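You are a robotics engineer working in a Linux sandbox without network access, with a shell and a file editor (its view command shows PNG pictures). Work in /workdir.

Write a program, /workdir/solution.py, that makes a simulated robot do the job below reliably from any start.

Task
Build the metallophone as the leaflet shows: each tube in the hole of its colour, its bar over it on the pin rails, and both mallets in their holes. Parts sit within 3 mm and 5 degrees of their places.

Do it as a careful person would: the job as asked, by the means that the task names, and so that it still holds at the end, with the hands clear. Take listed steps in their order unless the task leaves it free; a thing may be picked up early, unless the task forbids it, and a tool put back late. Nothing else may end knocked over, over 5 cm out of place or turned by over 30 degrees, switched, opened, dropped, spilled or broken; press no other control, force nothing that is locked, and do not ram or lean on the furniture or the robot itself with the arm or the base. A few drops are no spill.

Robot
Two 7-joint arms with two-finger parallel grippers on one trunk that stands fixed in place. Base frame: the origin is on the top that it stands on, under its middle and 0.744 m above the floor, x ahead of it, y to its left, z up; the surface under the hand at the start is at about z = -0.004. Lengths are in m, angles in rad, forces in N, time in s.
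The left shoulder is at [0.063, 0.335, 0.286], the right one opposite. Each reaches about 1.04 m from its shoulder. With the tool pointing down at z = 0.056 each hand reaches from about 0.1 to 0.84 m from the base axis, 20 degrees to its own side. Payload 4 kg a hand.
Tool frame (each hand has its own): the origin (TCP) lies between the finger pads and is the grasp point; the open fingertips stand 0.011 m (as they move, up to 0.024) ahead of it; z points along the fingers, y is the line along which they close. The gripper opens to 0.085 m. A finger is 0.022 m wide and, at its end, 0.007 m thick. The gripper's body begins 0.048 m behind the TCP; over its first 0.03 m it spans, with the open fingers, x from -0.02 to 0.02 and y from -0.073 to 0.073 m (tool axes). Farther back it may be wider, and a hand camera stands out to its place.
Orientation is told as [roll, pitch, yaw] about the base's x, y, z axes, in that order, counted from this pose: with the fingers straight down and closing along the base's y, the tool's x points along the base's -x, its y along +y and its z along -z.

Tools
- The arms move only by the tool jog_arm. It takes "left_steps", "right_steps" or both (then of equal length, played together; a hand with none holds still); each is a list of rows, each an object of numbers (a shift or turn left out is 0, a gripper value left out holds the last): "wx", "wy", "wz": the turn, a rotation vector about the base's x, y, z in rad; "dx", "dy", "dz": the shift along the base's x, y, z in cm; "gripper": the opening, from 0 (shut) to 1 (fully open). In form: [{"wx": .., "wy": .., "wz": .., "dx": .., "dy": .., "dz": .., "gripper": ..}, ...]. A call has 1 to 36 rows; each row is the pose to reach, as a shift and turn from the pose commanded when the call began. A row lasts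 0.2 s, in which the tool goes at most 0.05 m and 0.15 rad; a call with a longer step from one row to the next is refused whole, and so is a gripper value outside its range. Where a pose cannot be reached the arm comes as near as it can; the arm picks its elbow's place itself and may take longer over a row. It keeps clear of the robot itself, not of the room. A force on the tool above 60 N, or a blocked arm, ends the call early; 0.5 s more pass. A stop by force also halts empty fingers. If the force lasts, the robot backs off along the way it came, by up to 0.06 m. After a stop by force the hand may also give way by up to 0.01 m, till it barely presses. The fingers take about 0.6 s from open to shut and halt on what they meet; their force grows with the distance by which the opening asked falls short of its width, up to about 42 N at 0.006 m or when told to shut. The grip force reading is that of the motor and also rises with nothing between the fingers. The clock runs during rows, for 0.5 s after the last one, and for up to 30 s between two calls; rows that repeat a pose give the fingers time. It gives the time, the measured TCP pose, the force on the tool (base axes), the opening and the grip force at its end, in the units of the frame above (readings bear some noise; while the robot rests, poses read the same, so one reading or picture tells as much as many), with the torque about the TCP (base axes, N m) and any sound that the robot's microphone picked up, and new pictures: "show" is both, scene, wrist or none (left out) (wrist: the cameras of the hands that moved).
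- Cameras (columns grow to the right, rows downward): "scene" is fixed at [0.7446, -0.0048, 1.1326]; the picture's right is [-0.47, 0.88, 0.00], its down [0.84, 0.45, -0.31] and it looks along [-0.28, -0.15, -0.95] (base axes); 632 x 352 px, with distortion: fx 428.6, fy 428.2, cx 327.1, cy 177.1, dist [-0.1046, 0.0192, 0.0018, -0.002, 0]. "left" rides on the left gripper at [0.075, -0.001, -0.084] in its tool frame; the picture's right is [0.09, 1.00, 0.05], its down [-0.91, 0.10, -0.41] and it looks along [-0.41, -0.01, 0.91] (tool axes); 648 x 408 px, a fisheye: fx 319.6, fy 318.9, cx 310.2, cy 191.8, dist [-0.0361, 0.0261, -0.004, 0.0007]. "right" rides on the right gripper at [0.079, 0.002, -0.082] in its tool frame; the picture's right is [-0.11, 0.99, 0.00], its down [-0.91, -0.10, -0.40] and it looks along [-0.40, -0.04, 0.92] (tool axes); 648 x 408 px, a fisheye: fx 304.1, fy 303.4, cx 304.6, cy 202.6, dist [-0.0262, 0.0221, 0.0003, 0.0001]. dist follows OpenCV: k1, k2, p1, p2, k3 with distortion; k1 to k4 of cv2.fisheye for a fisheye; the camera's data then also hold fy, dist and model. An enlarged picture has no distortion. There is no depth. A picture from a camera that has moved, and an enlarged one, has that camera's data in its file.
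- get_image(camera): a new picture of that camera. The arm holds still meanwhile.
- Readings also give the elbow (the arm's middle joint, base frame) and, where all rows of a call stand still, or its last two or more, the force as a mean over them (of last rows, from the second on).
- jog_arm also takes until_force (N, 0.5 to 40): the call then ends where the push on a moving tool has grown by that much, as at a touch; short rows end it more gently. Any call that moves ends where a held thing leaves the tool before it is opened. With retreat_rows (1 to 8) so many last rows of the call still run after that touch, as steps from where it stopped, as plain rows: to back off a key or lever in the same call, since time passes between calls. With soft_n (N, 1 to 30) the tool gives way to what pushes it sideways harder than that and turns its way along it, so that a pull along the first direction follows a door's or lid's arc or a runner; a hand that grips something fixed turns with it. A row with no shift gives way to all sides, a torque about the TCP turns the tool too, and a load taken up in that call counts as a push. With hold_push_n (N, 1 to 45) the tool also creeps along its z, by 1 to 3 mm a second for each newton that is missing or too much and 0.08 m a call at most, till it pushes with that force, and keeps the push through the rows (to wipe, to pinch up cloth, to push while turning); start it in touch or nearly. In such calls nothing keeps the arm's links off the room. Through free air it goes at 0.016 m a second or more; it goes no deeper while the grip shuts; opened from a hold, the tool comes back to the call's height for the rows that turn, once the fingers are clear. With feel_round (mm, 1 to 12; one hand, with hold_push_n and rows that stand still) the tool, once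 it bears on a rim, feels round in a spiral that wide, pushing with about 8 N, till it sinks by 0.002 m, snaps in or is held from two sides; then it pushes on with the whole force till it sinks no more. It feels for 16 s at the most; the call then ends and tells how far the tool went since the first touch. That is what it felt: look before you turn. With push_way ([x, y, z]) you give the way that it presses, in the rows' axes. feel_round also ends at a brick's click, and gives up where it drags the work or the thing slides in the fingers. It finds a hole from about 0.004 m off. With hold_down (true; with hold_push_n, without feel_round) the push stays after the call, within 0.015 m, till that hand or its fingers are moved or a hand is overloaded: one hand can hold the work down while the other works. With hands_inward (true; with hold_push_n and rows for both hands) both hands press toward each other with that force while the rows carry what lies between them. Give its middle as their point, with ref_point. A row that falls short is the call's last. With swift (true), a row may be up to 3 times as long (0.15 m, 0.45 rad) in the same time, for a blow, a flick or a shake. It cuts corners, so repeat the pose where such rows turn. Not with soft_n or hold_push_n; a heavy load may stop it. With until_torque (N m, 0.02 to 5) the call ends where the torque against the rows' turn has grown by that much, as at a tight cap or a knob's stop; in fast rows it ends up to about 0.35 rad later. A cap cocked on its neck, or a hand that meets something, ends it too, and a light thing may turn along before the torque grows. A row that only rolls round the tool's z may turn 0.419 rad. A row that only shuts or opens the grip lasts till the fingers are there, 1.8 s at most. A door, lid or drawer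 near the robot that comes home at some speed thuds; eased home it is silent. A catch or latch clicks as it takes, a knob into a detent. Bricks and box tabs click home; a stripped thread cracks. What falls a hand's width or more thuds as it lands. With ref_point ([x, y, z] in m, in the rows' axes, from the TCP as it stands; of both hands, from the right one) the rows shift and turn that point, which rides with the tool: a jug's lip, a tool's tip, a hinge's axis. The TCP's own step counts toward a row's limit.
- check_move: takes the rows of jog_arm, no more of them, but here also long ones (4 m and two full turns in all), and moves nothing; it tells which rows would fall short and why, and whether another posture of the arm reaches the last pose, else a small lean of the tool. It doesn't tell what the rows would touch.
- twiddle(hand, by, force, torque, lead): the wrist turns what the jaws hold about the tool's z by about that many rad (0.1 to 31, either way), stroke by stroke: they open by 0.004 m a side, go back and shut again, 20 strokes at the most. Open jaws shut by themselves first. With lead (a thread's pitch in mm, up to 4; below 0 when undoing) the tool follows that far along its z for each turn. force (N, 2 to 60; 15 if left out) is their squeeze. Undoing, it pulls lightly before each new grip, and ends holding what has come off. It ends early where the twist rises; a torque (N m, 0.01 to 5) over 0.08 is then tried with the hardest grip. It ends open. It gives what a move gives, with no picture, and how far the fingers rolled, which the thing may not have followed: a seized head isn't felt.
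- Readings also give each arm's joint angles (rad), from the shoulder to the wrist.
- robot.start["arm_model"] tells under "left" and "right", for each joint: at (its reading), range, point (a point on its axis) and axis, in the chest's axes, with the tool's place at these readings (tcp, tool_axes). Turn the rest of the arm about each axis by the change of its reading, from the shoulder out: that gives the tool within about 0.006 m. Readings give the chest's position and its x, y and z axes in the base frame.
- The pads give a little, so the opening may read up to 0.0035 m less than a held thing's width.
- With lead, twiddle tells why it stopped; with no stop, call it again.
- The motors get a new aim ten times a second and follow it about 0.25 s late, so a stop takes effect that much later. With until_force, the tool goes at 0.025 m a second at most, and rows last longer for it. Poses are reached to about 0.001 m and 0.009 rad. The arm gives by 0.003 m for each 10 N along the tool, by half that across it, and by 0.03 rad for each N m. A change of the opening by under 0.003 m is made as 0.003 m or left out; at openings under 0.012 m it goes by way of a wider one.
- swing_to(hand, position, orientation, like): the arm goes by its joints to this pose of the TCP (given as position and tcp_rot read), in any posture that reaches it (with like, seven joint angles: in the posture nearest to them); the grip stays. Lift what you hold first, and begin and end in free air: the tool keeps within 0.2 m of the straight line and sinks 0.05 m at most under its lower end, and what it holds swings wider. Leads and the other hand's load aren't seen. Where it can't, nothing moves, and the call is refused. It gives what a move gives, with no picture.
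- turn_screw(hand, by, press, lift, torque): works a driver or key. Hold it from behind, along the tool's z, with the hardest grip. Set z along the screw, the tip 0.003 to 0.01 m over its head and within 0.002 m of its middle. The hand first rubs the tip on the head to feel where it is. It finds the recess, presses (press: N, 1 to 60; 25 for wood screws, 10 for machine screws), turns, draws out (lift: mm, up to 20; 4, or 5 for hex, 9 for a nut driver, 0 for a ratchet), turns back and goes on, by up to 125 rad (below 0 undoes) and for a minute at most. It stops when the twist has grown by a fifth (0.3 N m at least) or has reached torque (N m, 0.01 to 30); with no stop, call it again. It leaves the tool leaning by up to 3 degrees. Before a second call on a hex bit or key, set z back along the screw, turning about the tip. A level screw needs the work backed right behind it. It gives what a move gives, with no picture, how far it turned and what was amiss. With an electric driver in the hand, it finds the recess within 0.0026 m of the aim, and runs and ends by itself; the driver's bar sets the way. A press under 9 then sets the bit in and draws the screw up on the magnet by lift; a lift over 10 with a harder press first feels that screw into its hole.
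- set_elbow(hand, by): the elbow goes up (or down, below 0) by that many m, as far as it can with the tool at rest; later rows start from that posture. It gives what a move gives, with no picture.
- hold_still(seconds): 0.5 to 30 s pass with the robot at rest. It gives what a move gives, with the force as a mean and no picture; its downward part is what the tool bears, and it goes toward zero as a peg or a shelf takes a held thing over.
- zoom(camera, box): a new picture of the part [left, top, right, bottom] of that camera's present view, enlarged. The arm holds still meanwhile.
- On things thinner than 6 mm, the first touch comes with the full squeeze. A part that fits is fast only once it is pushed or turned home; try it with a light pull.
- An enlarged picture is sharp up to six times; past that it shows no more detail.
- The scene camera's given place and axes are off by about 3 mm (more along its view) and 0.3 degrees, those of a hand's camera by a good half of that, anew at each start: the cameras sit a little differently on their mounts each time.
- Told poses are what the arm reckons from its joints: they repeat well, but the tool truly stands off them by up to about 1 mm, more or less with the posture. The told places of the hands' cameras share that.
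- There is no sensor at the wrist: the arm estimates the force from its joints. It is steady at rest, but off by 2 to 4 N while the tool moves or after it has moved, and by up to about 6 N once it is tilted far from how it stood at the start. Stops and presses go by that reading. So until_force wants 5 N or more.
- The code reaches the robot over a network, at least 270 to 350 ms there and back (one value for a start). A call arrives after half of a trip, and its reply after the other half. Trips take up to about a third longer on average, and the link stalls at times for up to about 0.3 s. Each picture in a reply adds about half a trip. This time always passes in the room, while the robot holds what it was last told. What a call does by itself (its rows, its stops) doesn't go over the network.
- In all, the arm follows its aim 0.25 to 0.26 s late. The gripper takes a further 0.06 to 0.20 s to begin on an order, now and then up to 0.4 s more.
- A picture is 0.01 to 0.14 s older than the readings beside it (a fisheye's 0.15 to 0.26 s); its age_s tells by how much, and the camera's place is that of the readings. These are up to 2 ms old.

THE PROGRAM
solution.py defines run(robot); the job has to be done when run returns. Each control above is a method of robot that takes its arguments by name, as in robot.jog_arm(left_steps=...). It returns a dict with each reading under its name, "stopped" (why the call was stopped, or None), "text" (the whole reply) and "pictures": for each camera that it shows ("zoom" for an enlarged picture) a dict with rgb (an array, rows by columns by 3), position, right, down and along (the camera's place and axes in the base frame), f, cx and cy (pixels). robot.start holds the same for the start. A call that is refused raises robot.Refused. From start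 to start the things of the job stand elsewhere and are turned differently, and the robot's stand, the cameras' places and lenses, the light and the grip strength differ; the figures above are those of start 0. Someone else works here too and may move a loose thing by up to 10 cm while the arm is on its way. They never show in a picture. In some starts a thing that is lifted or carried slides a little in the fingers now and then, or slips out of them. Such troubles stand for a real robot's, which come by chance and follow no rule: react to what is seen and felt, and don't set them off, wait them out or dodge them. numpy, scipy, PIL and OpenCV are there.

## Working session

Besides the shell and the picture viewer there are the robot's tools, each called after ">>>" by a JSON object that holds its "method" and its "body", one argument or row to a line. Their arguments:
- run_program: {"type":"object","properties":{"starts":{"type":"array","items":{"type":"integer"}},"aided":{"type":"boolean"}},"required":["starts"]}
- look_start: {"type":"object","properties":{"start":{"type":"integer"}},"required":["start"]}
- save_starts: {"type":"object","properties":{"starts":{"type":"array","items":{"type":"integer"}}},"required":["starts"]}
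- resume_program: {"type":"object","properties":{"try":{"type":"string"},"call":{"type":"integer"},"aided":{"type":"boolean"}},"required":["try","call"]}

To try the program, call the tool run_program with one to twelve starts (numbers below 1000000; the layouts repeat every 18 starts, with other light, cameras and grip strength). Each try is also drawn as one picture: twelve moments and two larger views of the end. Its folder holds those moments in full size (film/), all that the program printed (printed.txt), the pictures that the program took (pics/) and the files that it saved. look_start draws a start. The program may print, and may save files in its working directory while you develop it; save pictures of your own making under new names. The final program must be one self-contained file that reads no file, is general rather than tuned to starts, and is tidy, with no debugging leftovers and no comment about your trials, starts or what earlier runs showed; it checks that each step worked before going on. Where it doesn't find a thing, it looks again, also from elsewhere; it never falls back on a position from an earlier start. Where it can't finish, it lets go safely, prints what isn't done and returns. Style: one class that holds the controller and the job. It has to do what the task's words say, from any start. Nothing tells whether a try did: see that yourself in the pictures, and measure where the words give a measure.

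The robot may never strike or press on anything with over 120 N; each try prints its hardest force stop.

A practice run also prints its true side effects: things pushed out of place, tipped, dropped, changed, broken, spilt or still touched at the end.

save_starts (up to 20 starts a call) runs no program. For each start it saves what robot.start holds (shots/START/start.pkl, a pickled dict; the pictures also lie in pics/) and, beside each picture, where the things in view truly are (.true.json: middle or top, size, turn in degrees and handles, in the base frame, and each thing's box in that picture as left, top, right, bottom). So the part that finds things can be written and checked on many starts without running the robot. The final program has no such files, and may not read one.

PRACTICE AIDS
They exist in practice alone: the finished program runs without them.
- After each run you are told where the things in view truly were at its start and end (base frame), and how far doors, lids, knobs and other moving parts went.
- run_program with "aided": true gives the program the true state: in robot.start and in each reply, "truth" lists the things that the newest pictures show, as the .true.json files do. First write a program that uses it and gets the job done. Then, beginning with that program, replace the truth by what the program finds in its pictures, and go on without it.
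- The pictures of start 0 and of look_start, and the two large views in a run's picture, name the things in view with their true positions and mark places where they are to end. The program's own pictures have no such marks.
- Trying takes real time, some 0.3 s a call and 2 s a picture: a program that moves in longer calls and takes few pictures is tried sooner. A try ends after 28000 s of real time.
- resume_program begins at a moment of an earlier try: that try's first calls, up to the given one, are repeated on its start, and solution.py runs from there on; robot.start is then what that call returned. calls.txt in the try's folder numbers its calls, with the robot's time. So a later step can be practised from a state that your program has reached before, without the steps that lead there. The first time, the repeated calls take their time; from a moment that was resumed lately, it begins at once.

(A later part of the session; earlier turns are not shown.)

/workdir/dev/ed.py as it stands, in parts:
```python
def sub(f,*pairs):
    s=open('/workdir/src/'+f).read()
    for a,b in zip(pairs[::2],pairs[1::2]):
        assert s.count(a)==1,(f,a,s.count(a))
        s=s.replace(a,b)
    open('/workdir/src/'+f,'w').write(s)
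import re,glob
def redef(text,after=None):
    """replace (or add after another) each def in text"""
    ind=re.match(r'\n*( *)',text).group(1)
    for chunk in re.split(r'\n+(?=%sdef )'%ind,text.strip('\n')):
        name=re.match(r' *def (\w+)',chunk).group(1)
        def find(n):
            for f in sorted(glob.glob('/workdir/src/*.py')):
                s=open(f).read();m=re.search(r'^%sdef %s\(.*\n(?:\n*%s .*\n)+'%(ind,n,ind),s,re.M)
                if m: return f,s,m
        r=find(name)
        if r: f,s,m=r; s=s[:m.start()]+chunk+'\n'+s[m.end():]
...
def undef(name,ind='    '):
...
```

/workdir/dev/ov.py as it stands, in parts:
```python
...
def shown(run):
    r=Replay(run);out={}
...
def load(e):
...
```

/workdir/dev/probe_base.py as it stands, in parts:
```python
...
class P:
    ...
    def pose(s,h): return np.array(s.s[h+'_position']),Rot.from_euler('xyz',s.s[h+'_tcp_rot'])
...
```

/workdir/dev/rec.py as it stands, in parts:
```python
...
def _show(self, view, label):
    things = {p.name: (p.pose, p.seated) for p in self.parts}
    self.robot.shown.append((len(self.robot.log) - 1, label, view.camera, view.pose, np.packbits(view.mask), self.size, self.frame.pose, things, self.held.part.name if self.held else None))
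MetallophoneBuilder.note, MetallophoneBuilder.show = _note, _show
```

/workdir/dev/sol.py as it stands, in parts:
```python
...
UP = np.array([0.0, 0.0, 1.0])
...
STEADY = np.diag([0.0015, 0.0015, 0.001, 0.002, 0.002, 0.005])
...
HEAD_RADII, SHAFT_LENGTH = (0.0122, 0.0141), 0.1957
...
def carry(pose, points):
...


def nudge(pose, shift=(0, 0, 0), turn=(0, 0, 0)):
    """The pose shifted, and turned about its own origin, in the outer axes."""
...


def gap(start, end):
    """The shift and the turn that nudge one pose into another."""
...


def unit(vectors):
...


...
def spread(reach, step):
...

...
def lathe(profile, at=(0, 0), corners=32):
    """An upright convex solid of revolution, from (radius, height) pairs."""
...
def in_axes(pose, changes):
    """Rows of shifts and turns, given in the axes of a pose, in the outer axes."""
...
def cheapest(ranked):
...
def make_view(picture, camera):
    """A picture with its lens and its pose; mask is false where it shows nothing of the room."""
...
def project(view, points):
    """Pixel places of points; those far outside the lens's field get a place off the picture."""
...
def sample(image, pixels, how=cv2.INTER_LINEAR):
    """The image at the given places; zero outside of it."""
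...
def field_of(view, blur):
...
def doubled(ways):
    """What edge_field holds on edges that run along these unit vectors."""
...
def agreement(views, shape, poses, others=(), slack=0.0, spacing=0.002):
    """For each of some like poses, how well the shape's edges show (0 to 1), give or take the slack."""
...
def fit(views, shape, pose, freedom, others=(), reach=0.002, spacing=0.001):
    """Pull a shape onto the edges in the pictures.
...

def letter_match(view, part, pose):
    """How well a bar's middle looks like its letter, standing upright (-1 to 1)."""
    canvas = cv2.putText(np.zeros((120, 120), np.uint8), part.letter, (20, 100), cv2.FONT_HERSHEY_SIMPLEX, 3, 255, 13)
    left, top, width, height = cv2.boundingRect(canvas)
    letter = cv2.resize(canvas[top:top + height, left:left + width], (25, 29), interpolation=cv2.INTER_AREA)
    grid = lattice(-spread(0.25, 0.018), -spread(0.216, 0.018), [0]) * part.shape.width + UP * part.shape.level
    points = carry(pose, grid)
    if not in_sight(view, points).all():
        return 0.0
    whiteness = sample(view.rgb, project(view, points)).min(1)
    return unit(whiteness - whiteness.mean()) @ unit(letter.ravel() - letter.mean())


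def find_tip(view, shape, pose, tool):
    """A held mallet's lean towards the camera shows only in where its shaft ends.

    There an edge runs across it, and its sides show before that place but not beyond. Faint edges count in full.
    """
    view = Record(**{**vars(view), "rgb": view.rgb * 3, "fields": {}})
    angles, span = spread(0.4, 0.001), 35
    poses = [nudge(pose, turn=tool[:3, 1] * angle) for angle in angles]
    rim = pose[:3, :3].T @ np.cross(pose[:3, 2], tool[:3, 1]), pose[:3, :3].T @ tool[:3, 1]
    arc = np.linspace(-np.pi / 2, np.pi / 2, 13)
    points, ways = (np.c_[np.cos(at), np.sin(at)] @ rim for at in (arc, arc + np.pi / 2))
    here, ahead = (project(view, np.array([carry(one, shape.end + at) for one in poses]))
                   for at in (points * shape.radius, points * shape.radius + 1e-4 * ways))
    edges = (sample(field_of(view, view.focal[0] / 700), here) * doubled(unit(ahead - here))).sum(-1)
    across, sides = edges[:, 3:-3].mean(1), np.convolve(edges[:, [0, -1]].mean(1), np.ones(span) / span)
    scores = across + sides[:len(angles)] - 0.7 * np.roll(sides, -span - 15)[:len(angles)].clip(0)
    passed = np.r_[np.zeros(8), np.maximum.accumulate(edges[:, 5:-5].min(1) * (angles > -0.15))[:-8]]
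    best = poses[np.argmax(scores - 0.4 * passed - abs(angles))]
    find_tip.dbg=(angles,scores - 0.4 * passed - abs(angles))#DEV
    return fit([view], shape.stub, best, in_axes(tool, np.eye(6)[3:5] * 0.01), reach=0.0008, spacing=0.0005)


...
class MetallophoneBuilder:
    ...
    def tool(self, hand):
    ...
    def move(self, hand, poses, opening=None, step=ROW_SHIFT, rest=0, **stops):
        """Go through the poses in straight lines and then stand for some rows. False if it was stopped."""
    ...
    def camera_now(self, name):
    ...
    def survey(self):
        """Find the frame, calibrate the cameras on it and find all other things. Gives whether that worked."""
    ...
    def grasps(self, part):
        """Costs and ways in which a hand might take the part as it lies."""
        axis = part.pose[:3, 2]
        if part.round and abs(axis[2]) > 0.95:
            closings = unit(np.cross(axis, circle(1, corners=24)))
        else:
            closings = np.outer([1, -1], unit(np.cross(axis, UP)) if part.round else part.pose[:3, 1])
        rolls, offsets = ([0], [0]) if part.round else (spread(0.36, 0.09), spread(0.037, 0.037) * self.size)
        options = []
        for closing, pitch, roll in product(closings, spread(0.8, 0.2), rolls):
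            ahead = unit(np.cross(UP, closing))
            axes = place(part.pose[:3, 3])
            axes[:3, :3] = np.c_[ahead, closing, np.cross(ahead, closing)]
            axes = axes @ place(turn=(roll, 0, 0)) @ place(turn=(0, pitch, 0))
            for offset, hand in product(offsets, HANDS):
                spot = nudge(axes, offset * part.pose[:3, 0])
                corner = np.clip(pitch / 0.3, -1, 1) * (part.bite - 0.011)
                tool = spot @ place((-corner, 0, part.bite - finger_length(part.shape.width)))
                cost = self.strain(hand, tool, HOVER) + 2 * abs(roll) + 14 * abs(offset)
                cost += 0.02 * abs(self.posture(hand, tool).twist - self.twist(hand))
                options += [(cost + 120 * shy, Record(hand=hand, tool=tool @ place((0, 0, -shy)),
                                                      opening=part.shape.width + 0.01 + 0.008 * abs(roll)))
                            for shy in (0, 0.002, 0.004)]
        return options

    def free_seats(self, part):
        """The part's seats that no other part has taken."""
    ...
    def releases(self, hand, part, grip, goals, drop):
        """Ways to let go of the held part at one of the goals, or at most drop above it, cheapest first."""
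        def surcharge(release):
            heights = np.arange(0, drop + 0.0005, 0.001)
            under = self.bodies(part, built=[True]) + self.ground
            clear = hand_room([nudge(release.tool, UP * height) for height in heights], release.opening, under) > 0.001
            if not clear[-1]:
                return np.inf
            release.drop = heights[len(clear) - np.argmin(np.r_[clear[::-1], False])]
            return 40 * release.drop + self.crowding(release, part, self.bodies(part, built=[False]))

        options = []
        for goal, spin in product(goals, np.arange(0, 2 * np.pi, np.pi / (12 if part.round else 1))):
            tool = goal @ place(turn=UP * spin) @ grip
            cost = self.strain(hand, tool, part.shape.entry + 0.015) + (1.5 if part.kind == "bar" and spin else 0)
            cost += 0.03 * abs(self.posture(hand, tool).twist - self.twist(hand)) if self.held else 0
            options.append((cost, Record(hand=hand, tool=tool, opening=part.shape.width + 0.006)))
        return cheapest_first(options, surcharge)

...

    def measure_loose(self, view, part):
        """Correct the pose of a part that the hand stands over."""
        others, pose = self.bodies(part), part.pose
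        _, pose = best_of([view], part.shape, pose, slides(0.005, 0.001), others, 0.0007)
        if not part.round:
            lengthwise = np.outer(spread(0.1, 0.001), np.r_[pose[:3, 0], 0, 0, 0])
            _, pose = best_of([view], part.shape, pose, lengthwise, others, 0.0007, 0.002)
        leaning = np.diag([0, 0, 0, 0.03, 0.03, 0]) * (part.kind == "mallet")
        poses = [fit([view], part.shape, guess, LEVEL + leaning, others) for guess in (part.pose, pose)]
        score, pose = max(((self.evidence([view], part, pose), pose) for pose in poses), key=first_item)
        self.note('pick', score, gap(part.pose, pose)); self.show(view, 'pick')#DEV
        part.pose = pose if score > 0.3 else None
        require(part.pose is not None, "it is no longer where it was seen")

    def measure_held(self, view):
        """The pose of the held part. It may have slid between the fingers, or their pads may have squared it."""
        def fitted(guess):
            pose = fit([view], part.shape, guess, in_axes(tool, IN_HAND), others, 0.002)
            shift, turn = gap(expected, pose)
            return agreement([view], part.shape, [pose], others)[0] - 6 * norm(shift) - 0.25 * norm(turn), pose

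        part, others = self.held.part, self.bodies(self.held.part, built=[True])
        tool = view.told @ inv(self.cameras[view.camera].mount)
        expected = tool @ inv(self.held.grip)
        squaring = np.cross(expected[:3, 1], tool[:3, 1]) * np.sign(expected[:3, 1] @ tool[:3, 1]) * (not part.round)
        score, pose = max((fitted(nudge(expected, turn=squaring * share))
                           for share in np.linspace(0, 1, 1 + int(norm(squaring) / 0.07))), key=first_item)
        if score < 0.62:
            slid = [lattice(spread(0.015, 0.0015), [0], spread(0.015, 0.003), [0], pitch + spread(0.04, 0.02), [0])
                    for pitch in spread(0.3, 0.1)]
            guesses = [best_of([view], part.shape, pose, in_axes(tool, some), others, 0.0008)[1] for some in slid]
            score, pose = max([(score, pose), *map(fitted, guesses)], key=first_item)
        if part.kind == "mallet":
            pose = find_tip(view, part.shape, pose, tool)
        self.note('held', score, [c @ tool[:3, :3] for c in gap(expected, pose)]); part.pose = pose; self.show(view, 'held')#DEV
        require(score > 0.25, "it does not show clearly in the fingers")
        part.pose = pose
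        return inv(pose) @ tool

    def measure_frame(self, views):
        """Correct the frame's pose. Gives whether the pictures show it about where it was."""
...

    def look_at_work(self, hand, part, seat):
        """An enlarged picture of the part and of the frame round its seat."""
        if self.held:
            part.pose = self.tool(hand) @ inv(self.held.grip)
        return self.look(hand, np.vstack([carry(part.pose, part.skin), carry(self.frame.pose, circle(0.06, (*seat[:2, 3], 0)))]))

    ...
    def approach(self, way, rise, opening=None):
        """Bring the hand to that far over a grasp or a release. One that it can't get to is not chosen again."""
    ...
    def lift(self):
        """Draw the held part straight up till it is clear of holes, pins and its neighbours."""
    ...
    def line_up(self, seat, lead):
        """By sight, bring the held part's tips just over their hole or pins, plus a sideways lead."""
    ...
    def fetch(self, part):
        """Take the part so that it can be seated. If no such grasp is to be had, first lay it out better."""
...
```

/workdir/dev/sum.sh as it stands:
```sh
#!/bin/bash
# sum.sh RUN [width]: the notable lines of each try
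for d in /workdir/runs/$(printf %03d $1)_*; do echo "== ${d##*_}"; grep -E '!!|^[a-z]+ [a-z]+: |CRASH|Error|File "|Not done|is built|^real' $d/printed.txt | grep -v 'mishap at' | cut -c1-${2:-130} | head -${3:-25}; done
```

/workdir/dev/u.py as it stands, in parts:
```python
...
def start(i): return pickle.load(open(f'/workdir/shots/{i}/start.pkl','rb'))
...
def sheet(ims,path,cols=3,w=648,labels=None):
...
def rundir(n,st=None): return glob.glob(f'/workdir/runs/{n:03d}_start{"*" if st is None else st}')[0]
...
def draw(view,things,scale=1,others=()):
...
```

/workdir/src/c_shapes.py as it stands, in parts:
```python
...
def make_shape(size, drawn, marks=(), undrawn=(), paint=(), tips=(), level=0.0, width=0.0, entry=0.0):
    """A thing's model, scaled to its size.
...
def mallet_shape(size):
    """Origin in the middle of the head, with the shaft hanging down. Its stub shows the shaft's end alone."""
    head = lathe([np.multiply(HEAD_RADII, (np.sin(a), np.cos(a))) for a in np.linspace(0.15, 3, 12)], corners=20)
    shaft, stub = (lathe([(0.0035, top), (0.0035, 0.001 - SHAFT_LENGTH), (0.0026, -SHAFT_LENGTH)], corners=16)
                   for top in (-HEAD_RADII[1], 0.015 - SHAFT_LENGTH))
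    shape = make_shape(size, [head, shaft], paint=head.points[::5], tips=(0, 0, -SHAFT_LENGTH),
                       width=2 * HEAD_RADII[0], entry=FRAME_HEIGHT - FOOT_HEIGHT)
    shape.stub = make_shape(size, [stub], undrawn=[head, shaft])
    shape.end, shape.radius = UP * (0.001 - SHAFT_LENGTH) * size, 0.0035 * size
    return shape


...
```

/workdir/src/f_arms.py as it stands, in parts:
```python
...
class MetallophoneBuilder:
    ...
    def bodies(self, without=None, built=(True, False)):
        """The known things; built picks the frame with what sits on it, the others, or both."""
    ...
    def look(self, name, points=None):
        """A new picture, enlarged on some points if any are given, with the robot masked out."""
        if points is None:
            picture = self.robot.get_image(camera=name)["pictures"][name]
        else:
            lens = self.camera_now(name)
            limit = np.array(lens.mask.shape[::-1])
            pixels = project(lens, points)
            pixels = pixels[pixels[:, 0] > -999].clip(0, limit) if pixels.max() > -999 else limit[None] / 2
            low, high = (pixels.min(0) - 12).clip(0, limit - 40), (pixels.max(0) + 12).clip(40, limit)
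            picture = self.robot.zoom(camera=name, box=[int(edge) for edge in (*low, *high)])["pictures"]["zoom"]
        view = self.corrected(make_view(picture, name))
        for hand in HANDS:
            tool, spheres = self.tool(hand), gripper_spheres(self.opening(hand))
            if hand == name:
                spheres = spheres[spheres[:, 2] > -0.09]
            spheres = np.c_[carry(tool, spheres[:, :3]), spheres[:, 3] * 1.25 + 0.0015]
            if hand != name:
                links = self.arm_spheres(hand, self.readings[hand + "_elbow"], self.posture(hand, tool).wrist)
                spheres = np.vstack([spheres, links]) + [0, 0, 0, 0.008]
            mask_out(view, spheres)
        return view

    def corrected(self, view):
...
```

View /workdir/v/s.png

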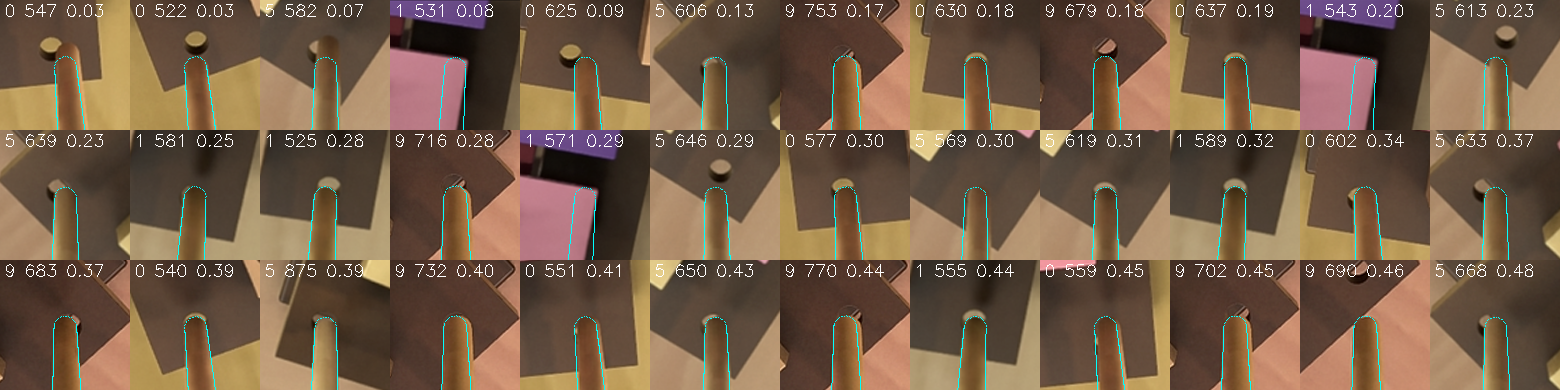

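```bash
cd /workdir/dev; python3 - <<'E'
from u import *
for d in sorted(int(x.split('/')[-1]) for x in glob.glob('../shots/*')):
    p=start(d)['pictures']['scene'];print(d,np.round(p['position'],2),end=' ')
E
cd ..; cat dev/sol.py > solution.py; cat >> solution.py <<'E'

def run(robot):
    import pickle
    b=MetallophoneBuilder(robot); b.survey()
    rng=np.random.default_rng(int(robot.start['left_position'][0]*1e4))
    part=b.parts[-1]; b.fetch(part); h=b.held.hand
    eye=b.camera_now('scene').pose[:3,3]
    rel=next(r for _,r in b.releases(h,part,b.held.grip,b.free_seats(part),.012) if abs(r.tool[:3,0]@unit((eye-r.tool[:3,3])*[1,1,0]))<.3)
    seat=inv(b.frame.pose)@rel.tool@inv(b.held.grip)
    b.approach(rel,part.shape.entry+.02)
    for k in range(2):
        v=b.look_at_work(h,part,seat); b.held.grip=b.measure_held(v); b.measure_frame([v])
        v=b.look_at_work('scene',part,seat); b.show(v,'side')
        b.move(h,[nudge(b.frame.pose@seat,UP*(part.shape.entry+.004))@b.held.grip],step=.004,rest=1)
E
cat dev/rec.py >> solution.py; python3 -m py_compile solution.py
```

```text
0 [ 0.74 -0.    1.13] 1 [0.91 0.16 1.43] 2 [0.85 0.46 1.46] 3 [ 0.74 -0.    1.08] 4 [ 1.03 -0.55  0.86] 5 [0.74 0.26 1.42] 6 [0.85 0.17 1.42] 7 [0.83 0.15 1.49] 8 [ 0.89 -0.07  1.1 ] 9 [ 0.91 -0.26  1.43] 10 [0.69 0.15 1.49] 11 [0.74 0.04 1.11] 12 [ 1.15 -0.39  0.79] 13 [0.41 0.66 0.72] 14 [ 0.8  -0.06  1.12] 15 [0.6  0.03 1.14] 16 [ 1.1  -0.52  0.8 ] 17 [ 1.33 -0.31  0.7 ] 18 [ 0.79 -0.02  1.13] 36 [0.75 0.3  1.44] 1001 [0.71 0.11 1.12] 5002 [ 0.93 -0.1   1.44] 77777 [ 1.07 -0.33  0.99] 123456 [0.9  0.07 1.41] 
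```

>>> {"method": "run_program", "body": {
  "starts": [0,5,2]
}}

```text
start 0: the program ran to its end; ended at 157 s after 76 calls; force stops 0; side effects: wg mallet0 is still touched; picture: runs/011_start0/film.png
truly, at the start (base frame, m): red resonator tube middle [0.521, -0.355, 0.037], turned 132.0 degrees; red tone bar middle [0.139, 0.148, 0.011], turned -147.0 degrees; orange resonator tube middle [0.072, 0.057, 0.032], turned 102.0 degrees; orange tone bar middle [0.292, 0.245, 0.011], turned -150.0 degrees; yellow resonator tube middle [0.601, -0.414, 0.028], turned 108.0 degrees; yellow tone bar middle [0.731, -0.352, 0.011], turned -120.0 degrees; green resonator tube middle [0.559, -0.311, 0.026], turned 99.0 degrees; green tone bar middle [0.774, -0.309, 0.011], turned 55.0 degrees; teal resonator tube middle [0.137, -0.118, 0.023], turned 106.0 degrees; teal tone bar middle [0.192, 0.177, 0.011], turned -153.0 degrees; blue resonator tube middle [0.142, 0.019, 0.02], turned 104.0 degrees; blue tone bar middle [0.246, 0.211, 0.011], turned -163.0 degrees; purple resonator tube middle [0.195, -0.054, 0.017], turned 119.0 degrees; purple tone bar middle [0.816, -0.261, 0.011], turned 36.0 degrees; pink resonator tube middle [0.666, -0.508, 0.016], turned 125.0 degrees; pink tone bar middle [0.692, -0.394, 0.011], turned 49.0 degrees
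truly, at the end (base frame, m): red resonator tube middle [0.521, -0.355, 0.037], turned 132.0 degrees; red tone bar middle [0.139, 0.148, 0.011], turned -147.0 degrees; orange resonator tube middle [0.072, 0.057, 0.032], turned 102.0 degrees; orange tone bar middle [0.292, 0.245, 0.011], turned -150.0 degrees; yellow resonator tube middle [0.601, -0.414, 0.028], turned 108.0 degrees; yellow tone bar middle [0.731, -0.352, 0.011], turned -120.0 degrees; green resonator tube middle [0.559, -0.311, 0.026], turned 99.0 degrees; green tone bar middle [0.774, -0.309, 0.011], turned 55.0 degrees; teal resonator tube middle [0.137, -0.118, 0.023], turned 106.0 degrees; teal tone bar middle [0.192, 0.177, 0.011], turned -153.0 degrees; blue resonator tube middle [0.142, 0.019, 0.02], turned 104.0 degrees; blue tone bar middle [0.246, 0.211, 0.011], turned -163.0 degrees; purple resonator tube middle [0.195, -0.054, 0.017], turned 119.0 degrees; purple tone bar middle [0.816, -0.261, 0.011], turned 36.0 degrees; pink resonator tube middle [0.666, -0.508, 0.016], turned 125.0 degrees; pink tone bar middle [0.692, -0.394, 0.011], turned 49.0 degrees

start 5: the program ran to its end; ended at 158 s after 77 calls; force stops 0; side effects: wg mallet1 is still touched; picture: runs/011_start5/film.png
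truly, at the start (base frame, m): red resonator tube middle [0.581, -0.419, 0.034], turned 122.0 degrees; red tone bar middle [0.24, 0.15, 0.009], turned 26.0 degrees; orange resonator tube middle [0.509, -0.39, 0.03], turned 112.0 degrees; orange tone bar middle [0.732, -0.3, 0.009], turned 22.0 degrees; yellow resonator tube middle [0.128, -0.032, 0.026], turned 124.0 degrees; yellow tone bar middle [0.401, 0.204, 0.009], turned 27.0 degrees; green resonator tube middle [0.222, -0.122, 0.024], turned 150.0 degrees; green tone bar middle [0.688, -0.333, 0.009], turned -150.0 degrees; teal resonator tube middle [0.087, 0.069, 0.021], turned 175.0 degrees; teal tone bar middle [0.291, 0.17, 0.009], turned 30.0 degrees; blue resonator tube middle [0.705, -0.514, 0.018], turned 143.0 degrees; blue tone bar middle [0.634, -0.357, 0.009], turned -154.0 degrees; purple resonator tube middle [0.64, -0.474, 0.015], turned 111.0 degrees; purple tone bar middle [0.348, 0.189, 0.009], turned -144.0 degrees; pink resonator tube middle [0.171, -0.076, 0.014], turned 150.0 degrees; pink tone bar middle [0.787, -0.263, 0.009], turned 46.0 degrees
truly, at the end (base frame, m): red resonator tube middle [0.581, -0.419, 0.034], turned 122.0 degrees; red tone bar middle [0.24, 0.15, 0.009], turned 26.0 degrees; orange resonator tube middle [0.509, -0.39, 0.03], turned 112.0 degrees; orange tone bar middle [0.732, -0.3, 0.009], turned 22.0 degrees; yellow resonator tube middle [0.128, -0.032, 0.026], turned 124.0 degrees; yellow tone bar middle [0.401, 0.204, 0.009], turned 27.0 degrees; green resonator tube middle [0.222, -0.122, 0.024], turned 150.0 degrees; green tone bar middle [0.688, -0.333, 0.009], turned -150.0 degrees; teal resonator tube middle [0.087, 0.069, 0.021], turned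 175.0 degrees; teal tone bar middle [0.291, 0.17, 0.009], turned 30.0 degrees; blue resonator tube middle [0.705, -0.514, 0.018], turned 143.0 degrees; blue tone bar middle [0.634, -0.357, 0.009], turned -154.0 degrees; purple resonator tube middle [0.64, -0.474, 0.015], turned 111.0 degrees; purple tone bar middle [0.348, 0.189, 0.009], turned -144.0 degrees; pink resonator tube middle [0.171, -0.076, 0.014], turned 150.0 degrees; pink tone bar middle [0.787, -0.263, 0.009], turned 46.0 degrees

start 2: the program ran to its end; ended at 154 s after 73 calls; force stops 0; side effects: wg mallet1 is still touched; picture: runs/011_start2/film.png
truly, at the start (base frame, m): red resonator tube middle [0.33, -0.065, 0.037], turned 74.0 degrees; red tone bar middle [0.562, -0.075, 0.011], turned -2.0 degrees; orange resonator tube middle [0.27, 0.592, 0.032], turned 92.0 degrees; orange tone bar middle [0.512, 0.661, 0.011], turned 177.0 degrees; yellow resonator tube middle [0.328, -0.128, 0.028], turned 51.0 degrees; yellow tone bar middle [0.507, -0.068, 0.011], turned -10.0 degrees; green resonator tube middle [0.135, 0.625, 0.026], turned 133.0 degrees; green tone bar middle [0.346, 0.605, 0.011], turned 15.0 degrees; teal resonator tube middle [0.179, 0.423, 0.023], turned 65.0 degrees; teal tone bar middle [0.456, 0.642, 0.011], turned 4.0 degrees; blue resonator tube middle [0.311, 0.012, 0.02], turned 64.0 degrees; blue tone bar middle [0.627, -0.082, 0.011], turned 2.0 degrees; purple resonator tube middle [0.189, 0.524, 0.017], turned 110.0 degrees; purple tone bar middle [0.394, 0.622, 0.011], turned -172.0 degrees; pink resonator tube middle [0.359, -0.195, 0.016], turned 71.0 degrees; pink tone bar middle [0.445, -0.058, 0.011], turned -174.0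 degrees
truly, at the end (base frame, m): red resonator tube middle [0.33, -0.065, 0.037], turned 74.0 degrees; red tone bar middle [0.562, -0.075, 0.011], turned -2.0 degrees; orange resonator tube middle [0.27, 0.592, 0.032], turned 92.0 degrees; orange tone bar middle [0.512, 0.661, 0.011], turned 177.0 degrees; yellow resonator tube middle [0.328, -0.128, 0.028], turned 51.0 degrees; yellow tone bar middle [0.507, -0.068, 0.011], turned -10.0 degrees; green resonator tube middle [0.135, 0.625, 0.026], turned 133.0 degrees; green tone bar middle [0.346, 0.605, 0.011], turned 15.0 degrees; teal resonator tube middle [0.179, 0.423, 0.023], turned 65.0 degrees; teal tone bar middle [0.456, 0.642, 0.011], turned 4.0 degrees; blue resonator tube middle [0.311, 0.012, 0.02], turned 64.0 degrees; blue tone bar middle [0.627, -0.082, 0.011], turned 2.0 degrees; purple resonator tube middle [0.189, 0.524, 0.017], turned 110.0 degrees; purple tone bar middle [0.394, 0.622, 0.011], turned -172.0 degrees; pink resonator tube middle [0.359, -0.195, 0.016], turned 71.0 degrees; pink tone bar middle [0.445, -0.058, 0.011], turned -174.0 degrees
```

```bash
cd /workdir/dev; ./sum.sh 11; python3 - <<'E'
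from ov import *
ims=[];labs=[]
for st in (0,5,2):
    S=shown(rundir(11,st))
    for k,e in S.items():
        if e[2]=='side':
            b,v,l=load(e);p=b.P[e[-1]]
            ims.append(draw(v,[(p.shape,p.pose),(b.frame.shape,b.frame.pose)]));labs.append(f'{st} {k}');break
sheet(ims,'../v/s.png',3,520,labs)
E
```

```text
== start0
CRASH Traceback (most recent call last):
  File "solution.py", line 1602, in run
  File "solution.py", line 1575, in run
  File "solution.py", line 1342, in look_at_work
  File "solution.py", line 729, in tool
KeyError: 'scene_position'
real 188 cpu 64 calls 77
== start2
CRASH Traceback (most recent call last):
  File "solution.py", line 1602, in run
  File "solution.py", line 1575, in run
  File "solution.py", line 1342, in look_at_work
  File "solution.py", line 729, in tool
KeyError: 'scene_position'
real 194 cpu 66 calls 74
== start5
CRASH Traceback (most recent call last):
  File "solution.py", line 1602, in run
  File "solution.py", line 1575, in run
  File "solution.py", line 1342, in look_at_work
  File "solution.py", line 729, in tool
KeyError: 'scene_position'
real 197 cpu 64 calls 78Traceback (most recent call last):
  File "<stdin>", line 9, in <module>
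  File "/workdir/dev/u.py", line 39, in sheet
    cv2.imwrite(path,np.vstack(rows)[:,:,::-1])
                     ~~~~~~~~~^^^^^^
    return _nx.concatenate(arrs, 0, dtype=dtype, casting=casting)
           ~~~~~~~~~~~~~~~^^^^^^^^^^^^^^^^^^^^^^^^^^^^^^^^^^^^^^^
ValueError: need at least one array to concatenate
```

```bash
cd /workdir/dev; python3 - <<'E'
from ed import *
undef('find_tip','')
redef('''
def shaft_end_scores(view, shape, poses, axis):
    """For poses of a held mallet, 0.001 rad apart about an axis, how well the hand's picture shows its end.

    There an edge runs across the shaft, whose sides show before that place but not beyond.
    """
    pose, span = poses[len(poses) // 2], 35
    rim = np.array([np.cross(pose[:3, 2], axis), axis]) @ pose[:3, :3]
    arc = np.linspace(-np.pi / 2, np.pi / 2, 13)
    points, ways = (np.c_[np.cos(at), np.sin(at)] @ rim for at in (arc, arc + np.pi / 2))
    here, ahead = (project(view, np.array([carry(one, shape.end + at) for one in poses]))
                   for at in (points * shape.radius, points * shape.radius + 1e-4 * ways))
    edges = (sample(field_of(view, view.focal[0] / 700), here) * doubled(unit(ahead - here))).sum(-1)
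    across, sides = edges[:, 3:-3].mean(1), np.convolve(edges[:, [0, -1]].mean(1), np.ones(span) / span)
    return across + (sides - 0.7 * np.roll(sides, -span - 15).clip(0))[:len(poses)]

def heightened(view):
    """The view with its contrast raised, so that faint edges count in full."""
    return Record(**{**vars(view), "rgb": view.rgb * 3, "fields": {}})
''','letter_match')
sub('i_work.py','find_tip(view, part.shape, pose, tool)','self.measure_lean(view, pose, tool)',
 'part.pose = self.tool(hand) @ inv(self.held.grip)\n        return self.look(hand,','part.pose = self.tool(self.held.hand) @ inv(self.held.grip)\n        return self.look(camera,',
 'def look_at_work(self, hand, part, seat)','def look_at_work(self, camera, part, seat)')
redef('''
    def measure_lean(self, view, pose, tool):
        """How a held mallet leans between the fingers. The hand's camera hardly sees that; the fixed one helps."""
        part, frame = self.held.part, self.frame
        side = self.look_at_work("scene", part, inv(frame.pose) @ pose)
        seen = fit([side], frame.shape, frame.pose, STEADY * 2, self.bodies(frame), 0.004)
        side.pose = frame.pose @ inv(seen) @ side.pose
        views, others = [heightened(view), heightened(side)], self.bodies(part)
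        angles = spread(0.35, 0.001)
        poses = [nudge(pose, turn=tool[:3, 1] * angle) for angle in angles]
        scores = shaft_end_scores(views[0], part.shape, poses, tool[:3, 1]) - abs(angles)
        s1 = scores.copy()#DEV
        scores += 2 * agreement(views[1:], part.shape.shank, poses, others, 0.001)
        best = fit(views[:1], part.shape.stub, poses[scores.argmax()], in_axes(tool, np.eye(6)[3:5] * 0.01), (), 0.0008, 0.0005)
        print('   lean %d %d %d' % (s1.argmax() - 350, (scores - s1).argmax() - 350, scores.argmax() - 350), s1.max().round(2), ((scores - s1).max() / 2).round(2), (gap(frame.pose, seen)[0] * 1000).round(1)); part.pose = best; self.show(side, 'side')#DEV
        return best
''','measure_loose')
sub('c_shapes.py','''    shaft, stub = (lathe([(0.0035, top), (0.0035, 0.001 - SHAFT_LENGTH), (0.0026, -SHAFT_LENGTH)], corners=16)
                   for top in (-HEAD_RADII[1], 0.015 - SHAFT_LENGTH))''','''    shaft, *ends = (lathe([(0.0035, top), (0.0035, 0.001 - SHAFT_LENGTH), (0.0026, -SHAFT_LENGTH)], corners=16)
                    for top in (-HEAD_RADII[1], -SHAFT_LENGTH / 2, 0.015 - SHAFT_LENGTH))''',
'shape.stub = make_shape(size, [stub], undrawn=[head, shaft])','shape.shank, shape.stub = (make_shape(size, [end], undrawn=[head, shaft]) for end in ends)',
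"Its stub shows the shaft's end alone.","Shank and stub are its lower half and its end.")
sub('h_plan.py','''            options.append((cost, Record(hand=hand, tool=tool, opening''','''            cost += abs(tool[:3, 0] @ unit((eye - tool[:3, 3]) * [1, 1, 0])) ** 2 * (part.kind == "mallet")
            options.append((cost, Record(hand=hand, tool=tool, opening''','''        options = []
        for goal, spin''','''        options, eye = [], self.camera_now("scene").pose[:3, 3]
        for goal, spin''')
s=open('rec.py').read()
s=s.replace("self.robot.shown.append((len(self.robot.log) - 1,","self.robot.shown.append((view.call,")
open('rec.py','w').write(s)
sub('f_arms.py','''        view = self.corrected(make_view(picture, name))
''','''        view = self.corrected(make_view(picture, name))
        view.call = len(self.robot.log) - 1#DEV
''')
E
./mk.sh; cd ..; cat dev/sol.py > solution.py; cat >> solution.py <<'E'

def run(robot):
    import pickle
    b=MetallophoneBuilder(robot); b.survey()
    rng=np.random.default_rng(int(robot.start['left_position'][0]*1e4))
    part=b.parts[-1]; b.fetch(part); h=b.held.hand; out=[]
    for trial in range(21):
        rel=cheapest(b.releases(h,part,b.held.grip,b.free_seats(part)[trial//11:][:1],.012))
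        seat=inv(b.frame.pose)@rel.tool@inv(b.held.grip)
        b.approach(rel,part.shape.entry+.02)
        lead=np.r_[rng.uniform(-.0012,.0012,2),0]
        try: b.line_up(seat,lead)
        except Mishap as m: print(m); continue
        a=len(robot.log)-1; mode=trial%3; A=b.aim[h]; T0=b.tool(h)
        m=carry(T0@inv(b.held.grip),part.shape.tips)[0]-carry(b.frame.pose@seat,part.shape.tips)[0]-UP*part.shape.entry
        if mode==0: b.move(h,[nudge(A,-UP*.009)],step=.004,until_force=14)
        elif mode==1: b.move(h,[nudge(A,-UP*.009)],step=.0005,until_force=14)
        else:
            t=np.linspace(0,1,35)[1:]; r=.0013*np.minimum(1,np.minimum(t*6,(1-t)*5))
            b.move(h,[nudge(A,[r_*np.cos(t_*25),r_*np.sin(t_*25),-np.interp(t_,[0,.12,.85,1],[0,.0025,.0055,.009])]) for r_,t_ in zip(r,t)],until_force=14)
        f=b.readings[h+'_force']; T1=b.tool(h)
        m1=carry(T1@inv(b.held.grip),part.shape.tips)[0]-carry(b.frame.pose@seat,part.shape.tips)[0]-UP*part.shape.entry
        g=b.measure_held(b.look_at_work(h,part,seat))
        e=carry(part.pose,part.shape.tips)[0]-carry(b.frame.pose@seat,part.shape.tips)[0]-UP*part.shape.entry
        print('TRIAL',a,mode,*[(x@T0[:3,:3]*1000).round(1) for x in (m,m1,e)],f[2])
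        if norm(e[:2])>.004: b.held.grip=g
        b.lift()
E
cat dev/rec.py >> solution.py; python3 -m py_compile solution.py
```

```text
1616 solution.py
```

>>> {"method": "run_program", "body": {
  "starts": [0,5,17]
}}

```text
start 0: the program ran to its end; ended at 529 s after 372 calls; force stops 0; side effects: wg mallet1 is still touched; picture: runs/012_start0/film.png
truly, at the start (base frame, m): red resonator tube middle [0.521, -0.355, 0.037], turned 132.0 degrees; red tone bar middle [0.139, 0.148, 0.011], turned -147.0 degrees; orange resonator tube middle [0.072, 0.057, 0.032], turned 102.0 degrees; orange tone bar middle [0.292, 0.245, 0.011], turned -150.0 degrees; yellow resonator tube middle [0.601, -0.414, 0.028], turned 108.0 degrees; yellow tone bar middle [0.731, -0.352, 0.011], turned -120.0 degrees; green resonator tube middle [0.559, -0.311, 0.026], turned 99.0 degrees; green tone bar middle [0.774, -0.309, 0.011], turned 55.0 degrees; teal resonator tube middle [0.137, -0.118, 0.023], turned 106.0 degrees; teal tone bar middle [0.192, 0.177, 0.011], turned -153.0 degrees; blue resonator tube middle [0.142, 0.019, 0.02], turned 104.0 degrees; blue tone bar middle [0.246, 0.211, 0.011], turned -163.0 degrees; purple resonator tube middle [0.195, -0.054, 0.017], turned 119.0 degrees; purple tone bar middle [0.816, -0.261, 0.011], turned 36.0 degrees; pink resonator tube middle [0.666, -0.508, 0.016], turned 125.0 degrees; pink tone bar middle [0.692, -0.394, 0.011], turned 49.0 degrees
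truly, at the end (base frame, m): red resonator tube middle [0.521, -0.355, 0.037], turned 132.0 degrees; red tone bar middle [0.139, 0.148, 0.011], turned -147.0 degrees; orange resonator tube middle [0.072, 0.057, 0.032], turned 102.0 degrees; orange tone bar middle [0.292, 0.245, 0.011], turned -150.0 degrees; yellow resonator tube middle [0.601, -0.414, 0.028], turned 108.0 degrees; yellow tone bar middle [0.731, -0.352, 0.011], turned -120.0 degrees; green resonator tube middle [0.559, -0.311, 0.026], turned 99.0 degrees; green tone bar middle [0.774, -0.309, 0.011], turned 55.0 degrees; teal resonator tube middle [0.137, -0.118, 0.023], turned 106.0 degrees; teal tone bar middle [0.192, 0.177, 0.011], turned -153.0 degrees; blue resonator tube middle [0.142, 0.019, 0.02], turned 104.0 degrees; blue tone bar middle [0.246, 0.211, 0.011], turned -163.0 degrees; purple resonator tube middle [0.195, -0.054, 0.017], turned 119.0 degrees; purple tone bar middle [0.816, -0.261, 0.011], turned 36.0 degrees; pink resonator tube middle [0.666, -0.508, 0.016], turned 125.0 degrees; pink tone bar middle [0.692, -0.394, 0.011], turned 49.0 degrees

start 5: the program ran to its end; ended at 744 s after 578 calls; force stops 0; side effects: wg mallet0 is still touched; picture: runs/012_start5/film.png
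truly, at the start (base frame, m): red resonator tube middle [0.581, -0.419, 0.034], turned 122.0 degrees; red tone bar middle [0.24, 0.15, 0.009], turned 26.0 degrees; orange resonator tube middle [0.509, -0.39, 0.03], turned 112.0 degrees; orange tone bar middle [0.732, -0.3, 0.009], turned 22.0 degrees; yellow resonator tube middle [0.128, -0.032, 0.026], turned 124.0 degrees; yellow tone bar middle [0.401, 0.204, 0.009], turned 27.0 degrees; green resonator tube middle [0.222, -0.122, 0.024], turned 150.0 degrees; green tone bar middle [0.688, -0.333, 0.009], turned -150.0 degrees; teal resonator tube middle [0.087, 0.069, 0.021], turned 175.0 degrees; teal tone bar middle [0.291, 0.17, 0.009], turned 30.0 degrees; blue resonator tube middle [0.705, -0.514, 0.018], turned 143.0 degrees; blue tone bar middle [0.634, -0.357, 0.009], turned -154.0 degrees; purple resonator tube middle [0.64, -0.474, 0.015], turned 111.0 degrees; purple tone bar middle [0.348, 0.189, 0.009], turned -144.0 degrees; pink resonator tube middle [0.171, -0.076, 0.014], turned 150.0 degrees; pink tone bar middle [0.787, -0.263, 0.009], turned 46.0 degrees
truly, at the end (base frame, m): red resonator tube middle [0.581, -0.419, 0.034], turned 122.0 degrees; red tone bar middle [0.24, 0.15, 0.009], turned 26.0 degrees; orange resonator tube middle [0.509, -0.39, 0.03], turned 112.0 degrees; orange tone bar middle [0.732, -0.3, 0.009], turned 22.0 degrees; yellow resonator tube middle [0.128, -0.032, 0.026], turned 124.0 degrees; yellow tone bar middle [0.401, 0.204, 0.009], turned 27.0 degrees; green resonator tube middle [0.222, -0.122, 0.024], turned 150.0 degrees; green tone bar middle [0.688, -0.333, 0.009], turned -150.0 degrees; teal resonator tube middle [0.087, 0.069, 0.021], turned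 175.0 degrees; teal tone bar middle [0.291, 0.17, 0.009], turned 30.0 degrees; blue resonator tube middle [0.705, -0.514, 0.018], turned 143.0 degrees; blue tone bar middle [0.634, -0.357, 0.009], turned -154.0 degrees; purple resonator tube middle [0.64, -0.474, 0.015], turned 111.0 degrees; purple tone bar middle [0.348, 0.189, 0.009], turned -144.0 degrees; pink resonator tube middle [0.171, -0.076, 0.014], turned 150.0 degrees; pink tone bar middle [0.787, -0.263, 0.009], turned 46.0 degrees

start 17: the program ran to its end; ended at 626 s after 447 calls; force stops 0; side effects: wg mallet0 is still touched; picture: runs/012_start17/film.png
truly, at the start (base frame, m): red resonator tube middle [0.796, -0.375, 0.033], turned 147.0 degrees; red tone bar middle [0.315, 0.228, 0.011], turned 65.0 degrees; orange resonator tube middle [0.7, -0.36, 0.029], turned 167.0 degrees; orange tone bar middle [0.772, -0.229, 0.011], turned 39.0 degrees; yellow resonator tube middle [0.191, 0.038, 0.025], turned 128.0 degrees; yellow tone bar middle [0.251, 0.078, 0.011], turned 56.0 degrees; green resonator tube middle [0.361, 0.05, 0.023], turned 150.0 degrees; green tone bar middle [0.269, 0.123, 0.011], turned -120.0 degrees; teal resonator tube middle [0.2, -0.099, 0.021], turned 138.0 degrees; teal tone bar middle [0.815, -0.202, 0.011], turned -135.0 degrees; blue resonator tube middle [0.66, -0.293, 0.018], turned 136.0 degrees; blue tone bar middle [0.861, -0.171, 0.011], turned -142.0 degrees; purple resonator tube middle [0.76, -0.423, 0.015], turned 161.0 degrees; purple tone bar middle [0.292, 0.177, 0.011], turned 61.0 degrees; pink resonator tube middle [0.13, -0.033, 0.014], turned 142.0 degrees; pink tone bar middle [0.722, -0.268, 0.011], turned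 -136.0 degrees
truly, at the end (base frame, m): red resonator tube middle [0.796, -0.375, 0.033], turned 147.0 degrees; red tone bar middle [0.315, 0.228, 0.011], turned 65.0 degrees; orange resonator tube middle [0.7, -0.36, 0.029], turned 167.0 degrees; orange tone bar middle [0.772, -0.229, 0.011], turned 39.0 degrees; yellow resonator tube middle [0.191, 0.038, 0.025], turned 128.0 degrees; yellow tone bar middle [0.251, 0.078, 0.011], turned 56.0 degrees; green resonator tube middle [0.361, 0.05, 0.023], turned 150.0 degrees; green tone bar middle [0.269, 0.123, 0.011], turned -120.0 degrees; teal resonator tube middle [0.2, -0.099, 0.021], turned 138.0 degrees; teal tone bar middle [0.815, -0.202, 0.011], turned -135.0 degrees; blue resonator tube middle [0.66, -0.293, 0.018], turned 136.0 degrees; blue tone bar middle [0.861, -0.171, 0.011], turned -142.0 degrees; purple resonator tube middle [0.76, -0.423, 0.015], turned 161.0 degrees; purple tone bar middle [0.292, 0.177, 0.011], turned 61.0 degrees; pink resonator tube middle [0.13, -0.033, 0.014], turned 142.0 degrees; pink tone bar middle [0.722, -0.268, 0.011], turned -136.0 degrees
```

```bash
cd /workdir/dev; ./sum.sh 12; for s in 0 5 17; do echo $s; grep -E 'TRIAL|lean' ../runs/012_start$s/printed.txt | tr -d '[]' | awk '/lean/{l=l " " $2-$4 "/" $3-$4} /TRIAL/{print $2,"m"$3,$4,$5,"|",$7,$8,$9,"|",$10,$11,"F"$13,l; l=""}'; done
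```

```text
== start0
real 509 cpu 74 calls 373
== start17
real 577 cpu 75 calls 448
== start5
real 663 cpu 80 calls 579
0
85 m0 -0.8 -0.8 | -0.7 -0.7 5.4 | -1.2 -0.2 F0.7  -2/3 0/0 -1/2
102 m1 -0.2 -0.3 | -0.5 -0.5 6.6 | -1.1 0.1 F0.8  -1/7 -1/0 -2/2
118 m2 -0.8 0.6 | -1.3 1. 5.7 | -1.2 1.6 F1.4  -1/2 0/1 0/0
129 m0 0.1 0.4 | 0.1 1.1 5.1 | -0.5 1.8 F1.6  -1/9 0/0 0/-1
140 m1 -0.4 -0.5 | -0.8 -0.7 5.9 | -1.2 -0.3 F0.5  -1/6 -1/6 -2/7
154 m2 -0.3 0.3 | -0.1 -0.3 5.3 | -0.7 0.2 F0.1  0/7 0/7 -2/6
165 m0 1.6 0. | 2. -0.2 4.6 | 1.1 0.5 F3.4  -1/6 0/1 0/-1
176 m1 0.2 1. | 0.3 0.6 6.1 | -0.3 0.9 F-0.3  -2/5 -1/1 1/-1
189 m2 -1. -0.6 | -1.8 -0.5 6.1 | -2.5 -0. F0.3  -1/5 -1/7 -2/8
200 m0 -0.9 -1. | -1. -0.8 6. | -1.4 -0.2 F0.9  -1/6 0/5 -1/7
211 m1 0.4 1.7 | 0.3 1.8 4.9 | 0.1 2.2 F5.1  -2/6 0/1 2/0
225 m2 -0.2 1. | -1. 1. 5.9 | -1.5 1.4 F0.4  -1/2 0/0 1/9
239 m0 0.2 1.1 | 0.3 0.9 4.8 | -0.5 1.3 F4.1  -1/4 1/-1 2/0
265 m1 -1.1 -1.2 | -1.4 -1. 6.7 | -1.5 -0.3 F0.6  0/3 1/0 2/0 0/9
281 m2 -1.5 -0.5 | -1.6 -0.7 6.4 | -1.9 0.2 F0.3  -1/3 1/0 0/8
293 m0 -1.6 0.5 | -1.5 0.4 5.9 | -1.9 1. F0.5  0/3 0/0 -1/10
306 m1 -0.3 -0.4 | -0.8 -0.3 5.9 | -1.6 -0.1 F1.9  0/5 2/-2 -1/9
318 m2 -0. 0.2 | -1.2 0.2 6.1 | -1.9 0.5 F-0.2  -1/4 0/-1 1/9
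330 m0 0.2 -0.6 | -0.2 -1.1 5.3 | -1.1 -0.6 F0.8  -1/2 0/-1 0/1
342 m1 1.3 -0.2 | 0.5 -1.1 5.8 | 0.1 -0.2 F1.3  0/2 0/0 0/-1
368 m2 1.2 0.1 | 0.2 0.4 5.2 | -0.3 1.1 F2.5  -1/3 1/-1 1/-1 1/0
5
92 m0 -0.1 1.1 | 0. 1.3 4.8 | 1.9 0.4 F4.3  20/-4 0/5 -1/8 -34/21
128 m1 0.6 -1.4 | 0.5 -1.6 6. | 0.5 -2.1 F2.3  17/1 -2/4 -7/5 -10/4 -56/-5
139 m2 -0.8 -0.7 | -0.3 -0.2 4.4 | 1.9 -0.8 F3.9  39/5 0/14 -73/-4
159 m0 -1. -0.3 | -1.6 -0.1 5.8 | -1.4 -0.8 F1.3  22/-3 0/6 -2/9 0/13
176 m1 -0.1 -1.4 | -0.1 -1.5 4.4 | 2.1 -3.1 F2.9  -10/-2 -1/9 -1/6 -44/-4
190 m2 1.1 1.2 | 0.6 1. 4.3 | 0.8 0.8 F2.9  0/-5 -1/5 -2/5 -28/2
232 m0 1.6 -1.2 | 1.8 -1. 4.1 | 4.1 -1.8 F3.8  16/1 -1/7 0/6 -1/7 -77/0
250 m1 1.2 -0.3 | 1.1 -0.4 4.2 | 1.7 -1. F5.1  20/-10 -1/2 -2/3 -65/8
270 m2 1.6 -0.3 | 1.1 0.3 4.1 | 4. -0.1 F3.9  0/0 0/7 0/7 -77/-1
292 m0 1. -0. | 1.4 1. 4.3 | 1.8 0.1 F3.6  35/3 -1/7 0/8 -27/8
305 m1 0.5 -1.7 | 1.1 -1.7 4.2 | 3.4 -2.6 F5.2  18/2 -3/5 -76/-1
342 m2 0.8 -0.6 | 0.9 0.1 5.1 | 2.4 -1.5 F1.3  20/-1 -20/-1 -2/2 -10/5 -30/-3
379 m0 -0.2 0.6 | -0.2 0.4 6. | -1.9 -0.3 F0.7  0/7 2/-3 0/2 -15/1 -1/8
393 m1 -0.1 0.8 | -0.2 1. 5.9 | -1.3 0.4 F0.6  0/-1 -16/2 0/7
404 m2 -0.2 0.9 | -0.2 1.2 5.4 | -7.1 1.8 F0.8  19/-41 -12/-43 21/42
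442 m0 0.1 0. | 0.4 -0.1 5.2 | 2.9 0.5 F3.6  -1/3 -1/14 -2/8 -2/10 -12/-1
481 m1 -1.5 -0.3 | -1.3 -0.4 4.9 | 0.1 0.1 F1.6  -10/-39 -9/6 -2/10 -9/7 -18/-40
507 m2 0.5 -0.6 | 0.8 -0.6 4.9 | 2.7 0.1 F2.0  22/-36 -2/8 -2/10 -23/0
539 m0 1.7 0.7 | 2.6 0.5 4.9 | -16.9 1.3 F4.2  1/-3 -2/-32 -5/-91 -2/8 38/111
574 m2 0.2 1.7 | 1.4 1.7 4.7 | 2.9 2.8 F3.3  0/1 4/-55 1/-4 0/-31 -15/-105 -14/-98
17
89 m0 0.5 -0.4 | 0.4 -0.7 4.2 | 0.6 -0.2 F4.6  2/-3 -1/11 -1/10 -1/7
100 m1 -0.7 -0.6 | -1.4 -0.1 5.8 | -0.7 0.2 F0.5  0/17 -1/8 0/3
111 m2 1.4 0.9 | 1.1 1.3 4.3 | 1.7 1.8 F3.8  0/-1 -1/10 -1/11
125 m0 0.6 -0.3 | 0.4 -0.1 4.3 | 0.8 0.2 F4.4  0/16 0/12 -1/2
138 m1 1. -1. | 1.2 -1.2 4.5 | 1.3 -0.5 F4.6  0/15 0/14 -1/3
151 m2 -0.9 1.2 | -1.4 1.4 4.8 | -0.9 2.1 F3.7  0/22 0/0 -1/4
164 m0 0.6 -0.6 | -0. -0.9 4.2 | 0.3 -0.5 F5.7  -1/13 -1/6 -1/4
181 m1 -0.2 0.1 | -0.8 0.1 5.9 | -0.7 0.8 F0.5  0/10 -1/7 -1/5
201 m2 -0.7 0.1 | -0.7 0. 5.4 | -0.7 0.9 F-0.5  0/-1 0/4 0/10 0/7
217 m0 0.6 0.1 | -0.1 0.5 4.3 | 0.9 1.2 F5.7  0/0 0/13 0/5
237 m1 -1.5 -0.2 | -1.6 -0.3 6.5 | -1.3 0.2 F1.0  0/17 -1/1 -1/3 0/6
272 m2 -0.6 -0.3 | -0.5 0. 5.6 | -1.7 0.6 F0.6  -2/9 -10/9 -1/21 -11/6 -1/20
284 m0 -0.1 -0.2 | -0. -1. 3.5 | 0.6 -0.6 F4.4  -2/17 -1/17 -2/16
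301 m1 0.2 0.6 | 0.3 1. 3.6 | 0.5 1.5 F3.5  -23/-2 -1/22 -2/17 -1/19
327 m2 -1.5 -0.5 | -1.4 -0.4 4.3 | 0.1 -0.3 F4.8  -2/14 -9/12 -14/2 -19/5 -25/-8
342 m0 -0.5 1.2 | -0.2 0.9 4. | 0.5 1.4 F3.9  -3/17 -1/17 -2/15
358 m1 0.2 -1.2 | 0.4 -0.9 3.6 | 0.5 -0.6 F6.3  -2/13 -2/16 -2/19
390 m2 0.7 -0.6 | 0.3 -1.5 5.2 | -1.3 -0.7 F-0.1  -4/15 -1/20 -10/9 -10/7 -2/19
403 m0 0.4 -1.1 | 0.3 -1.8 3.6 | 0.6 -1.4 F4.1  -2/15 -2/19 -2/16
419 m1 1.6 -0.9 | 2.2 -1.2 3.8 | 2.4 -0.5 F6.5  -24/-10 -1/15 -2/18 -2/18
443 m2 1.3 -0.5 | -0.6 -0.3 3.5 | 0.1 0.2 F4.6  -3/17 -1/18 -1/19 -1/19
```

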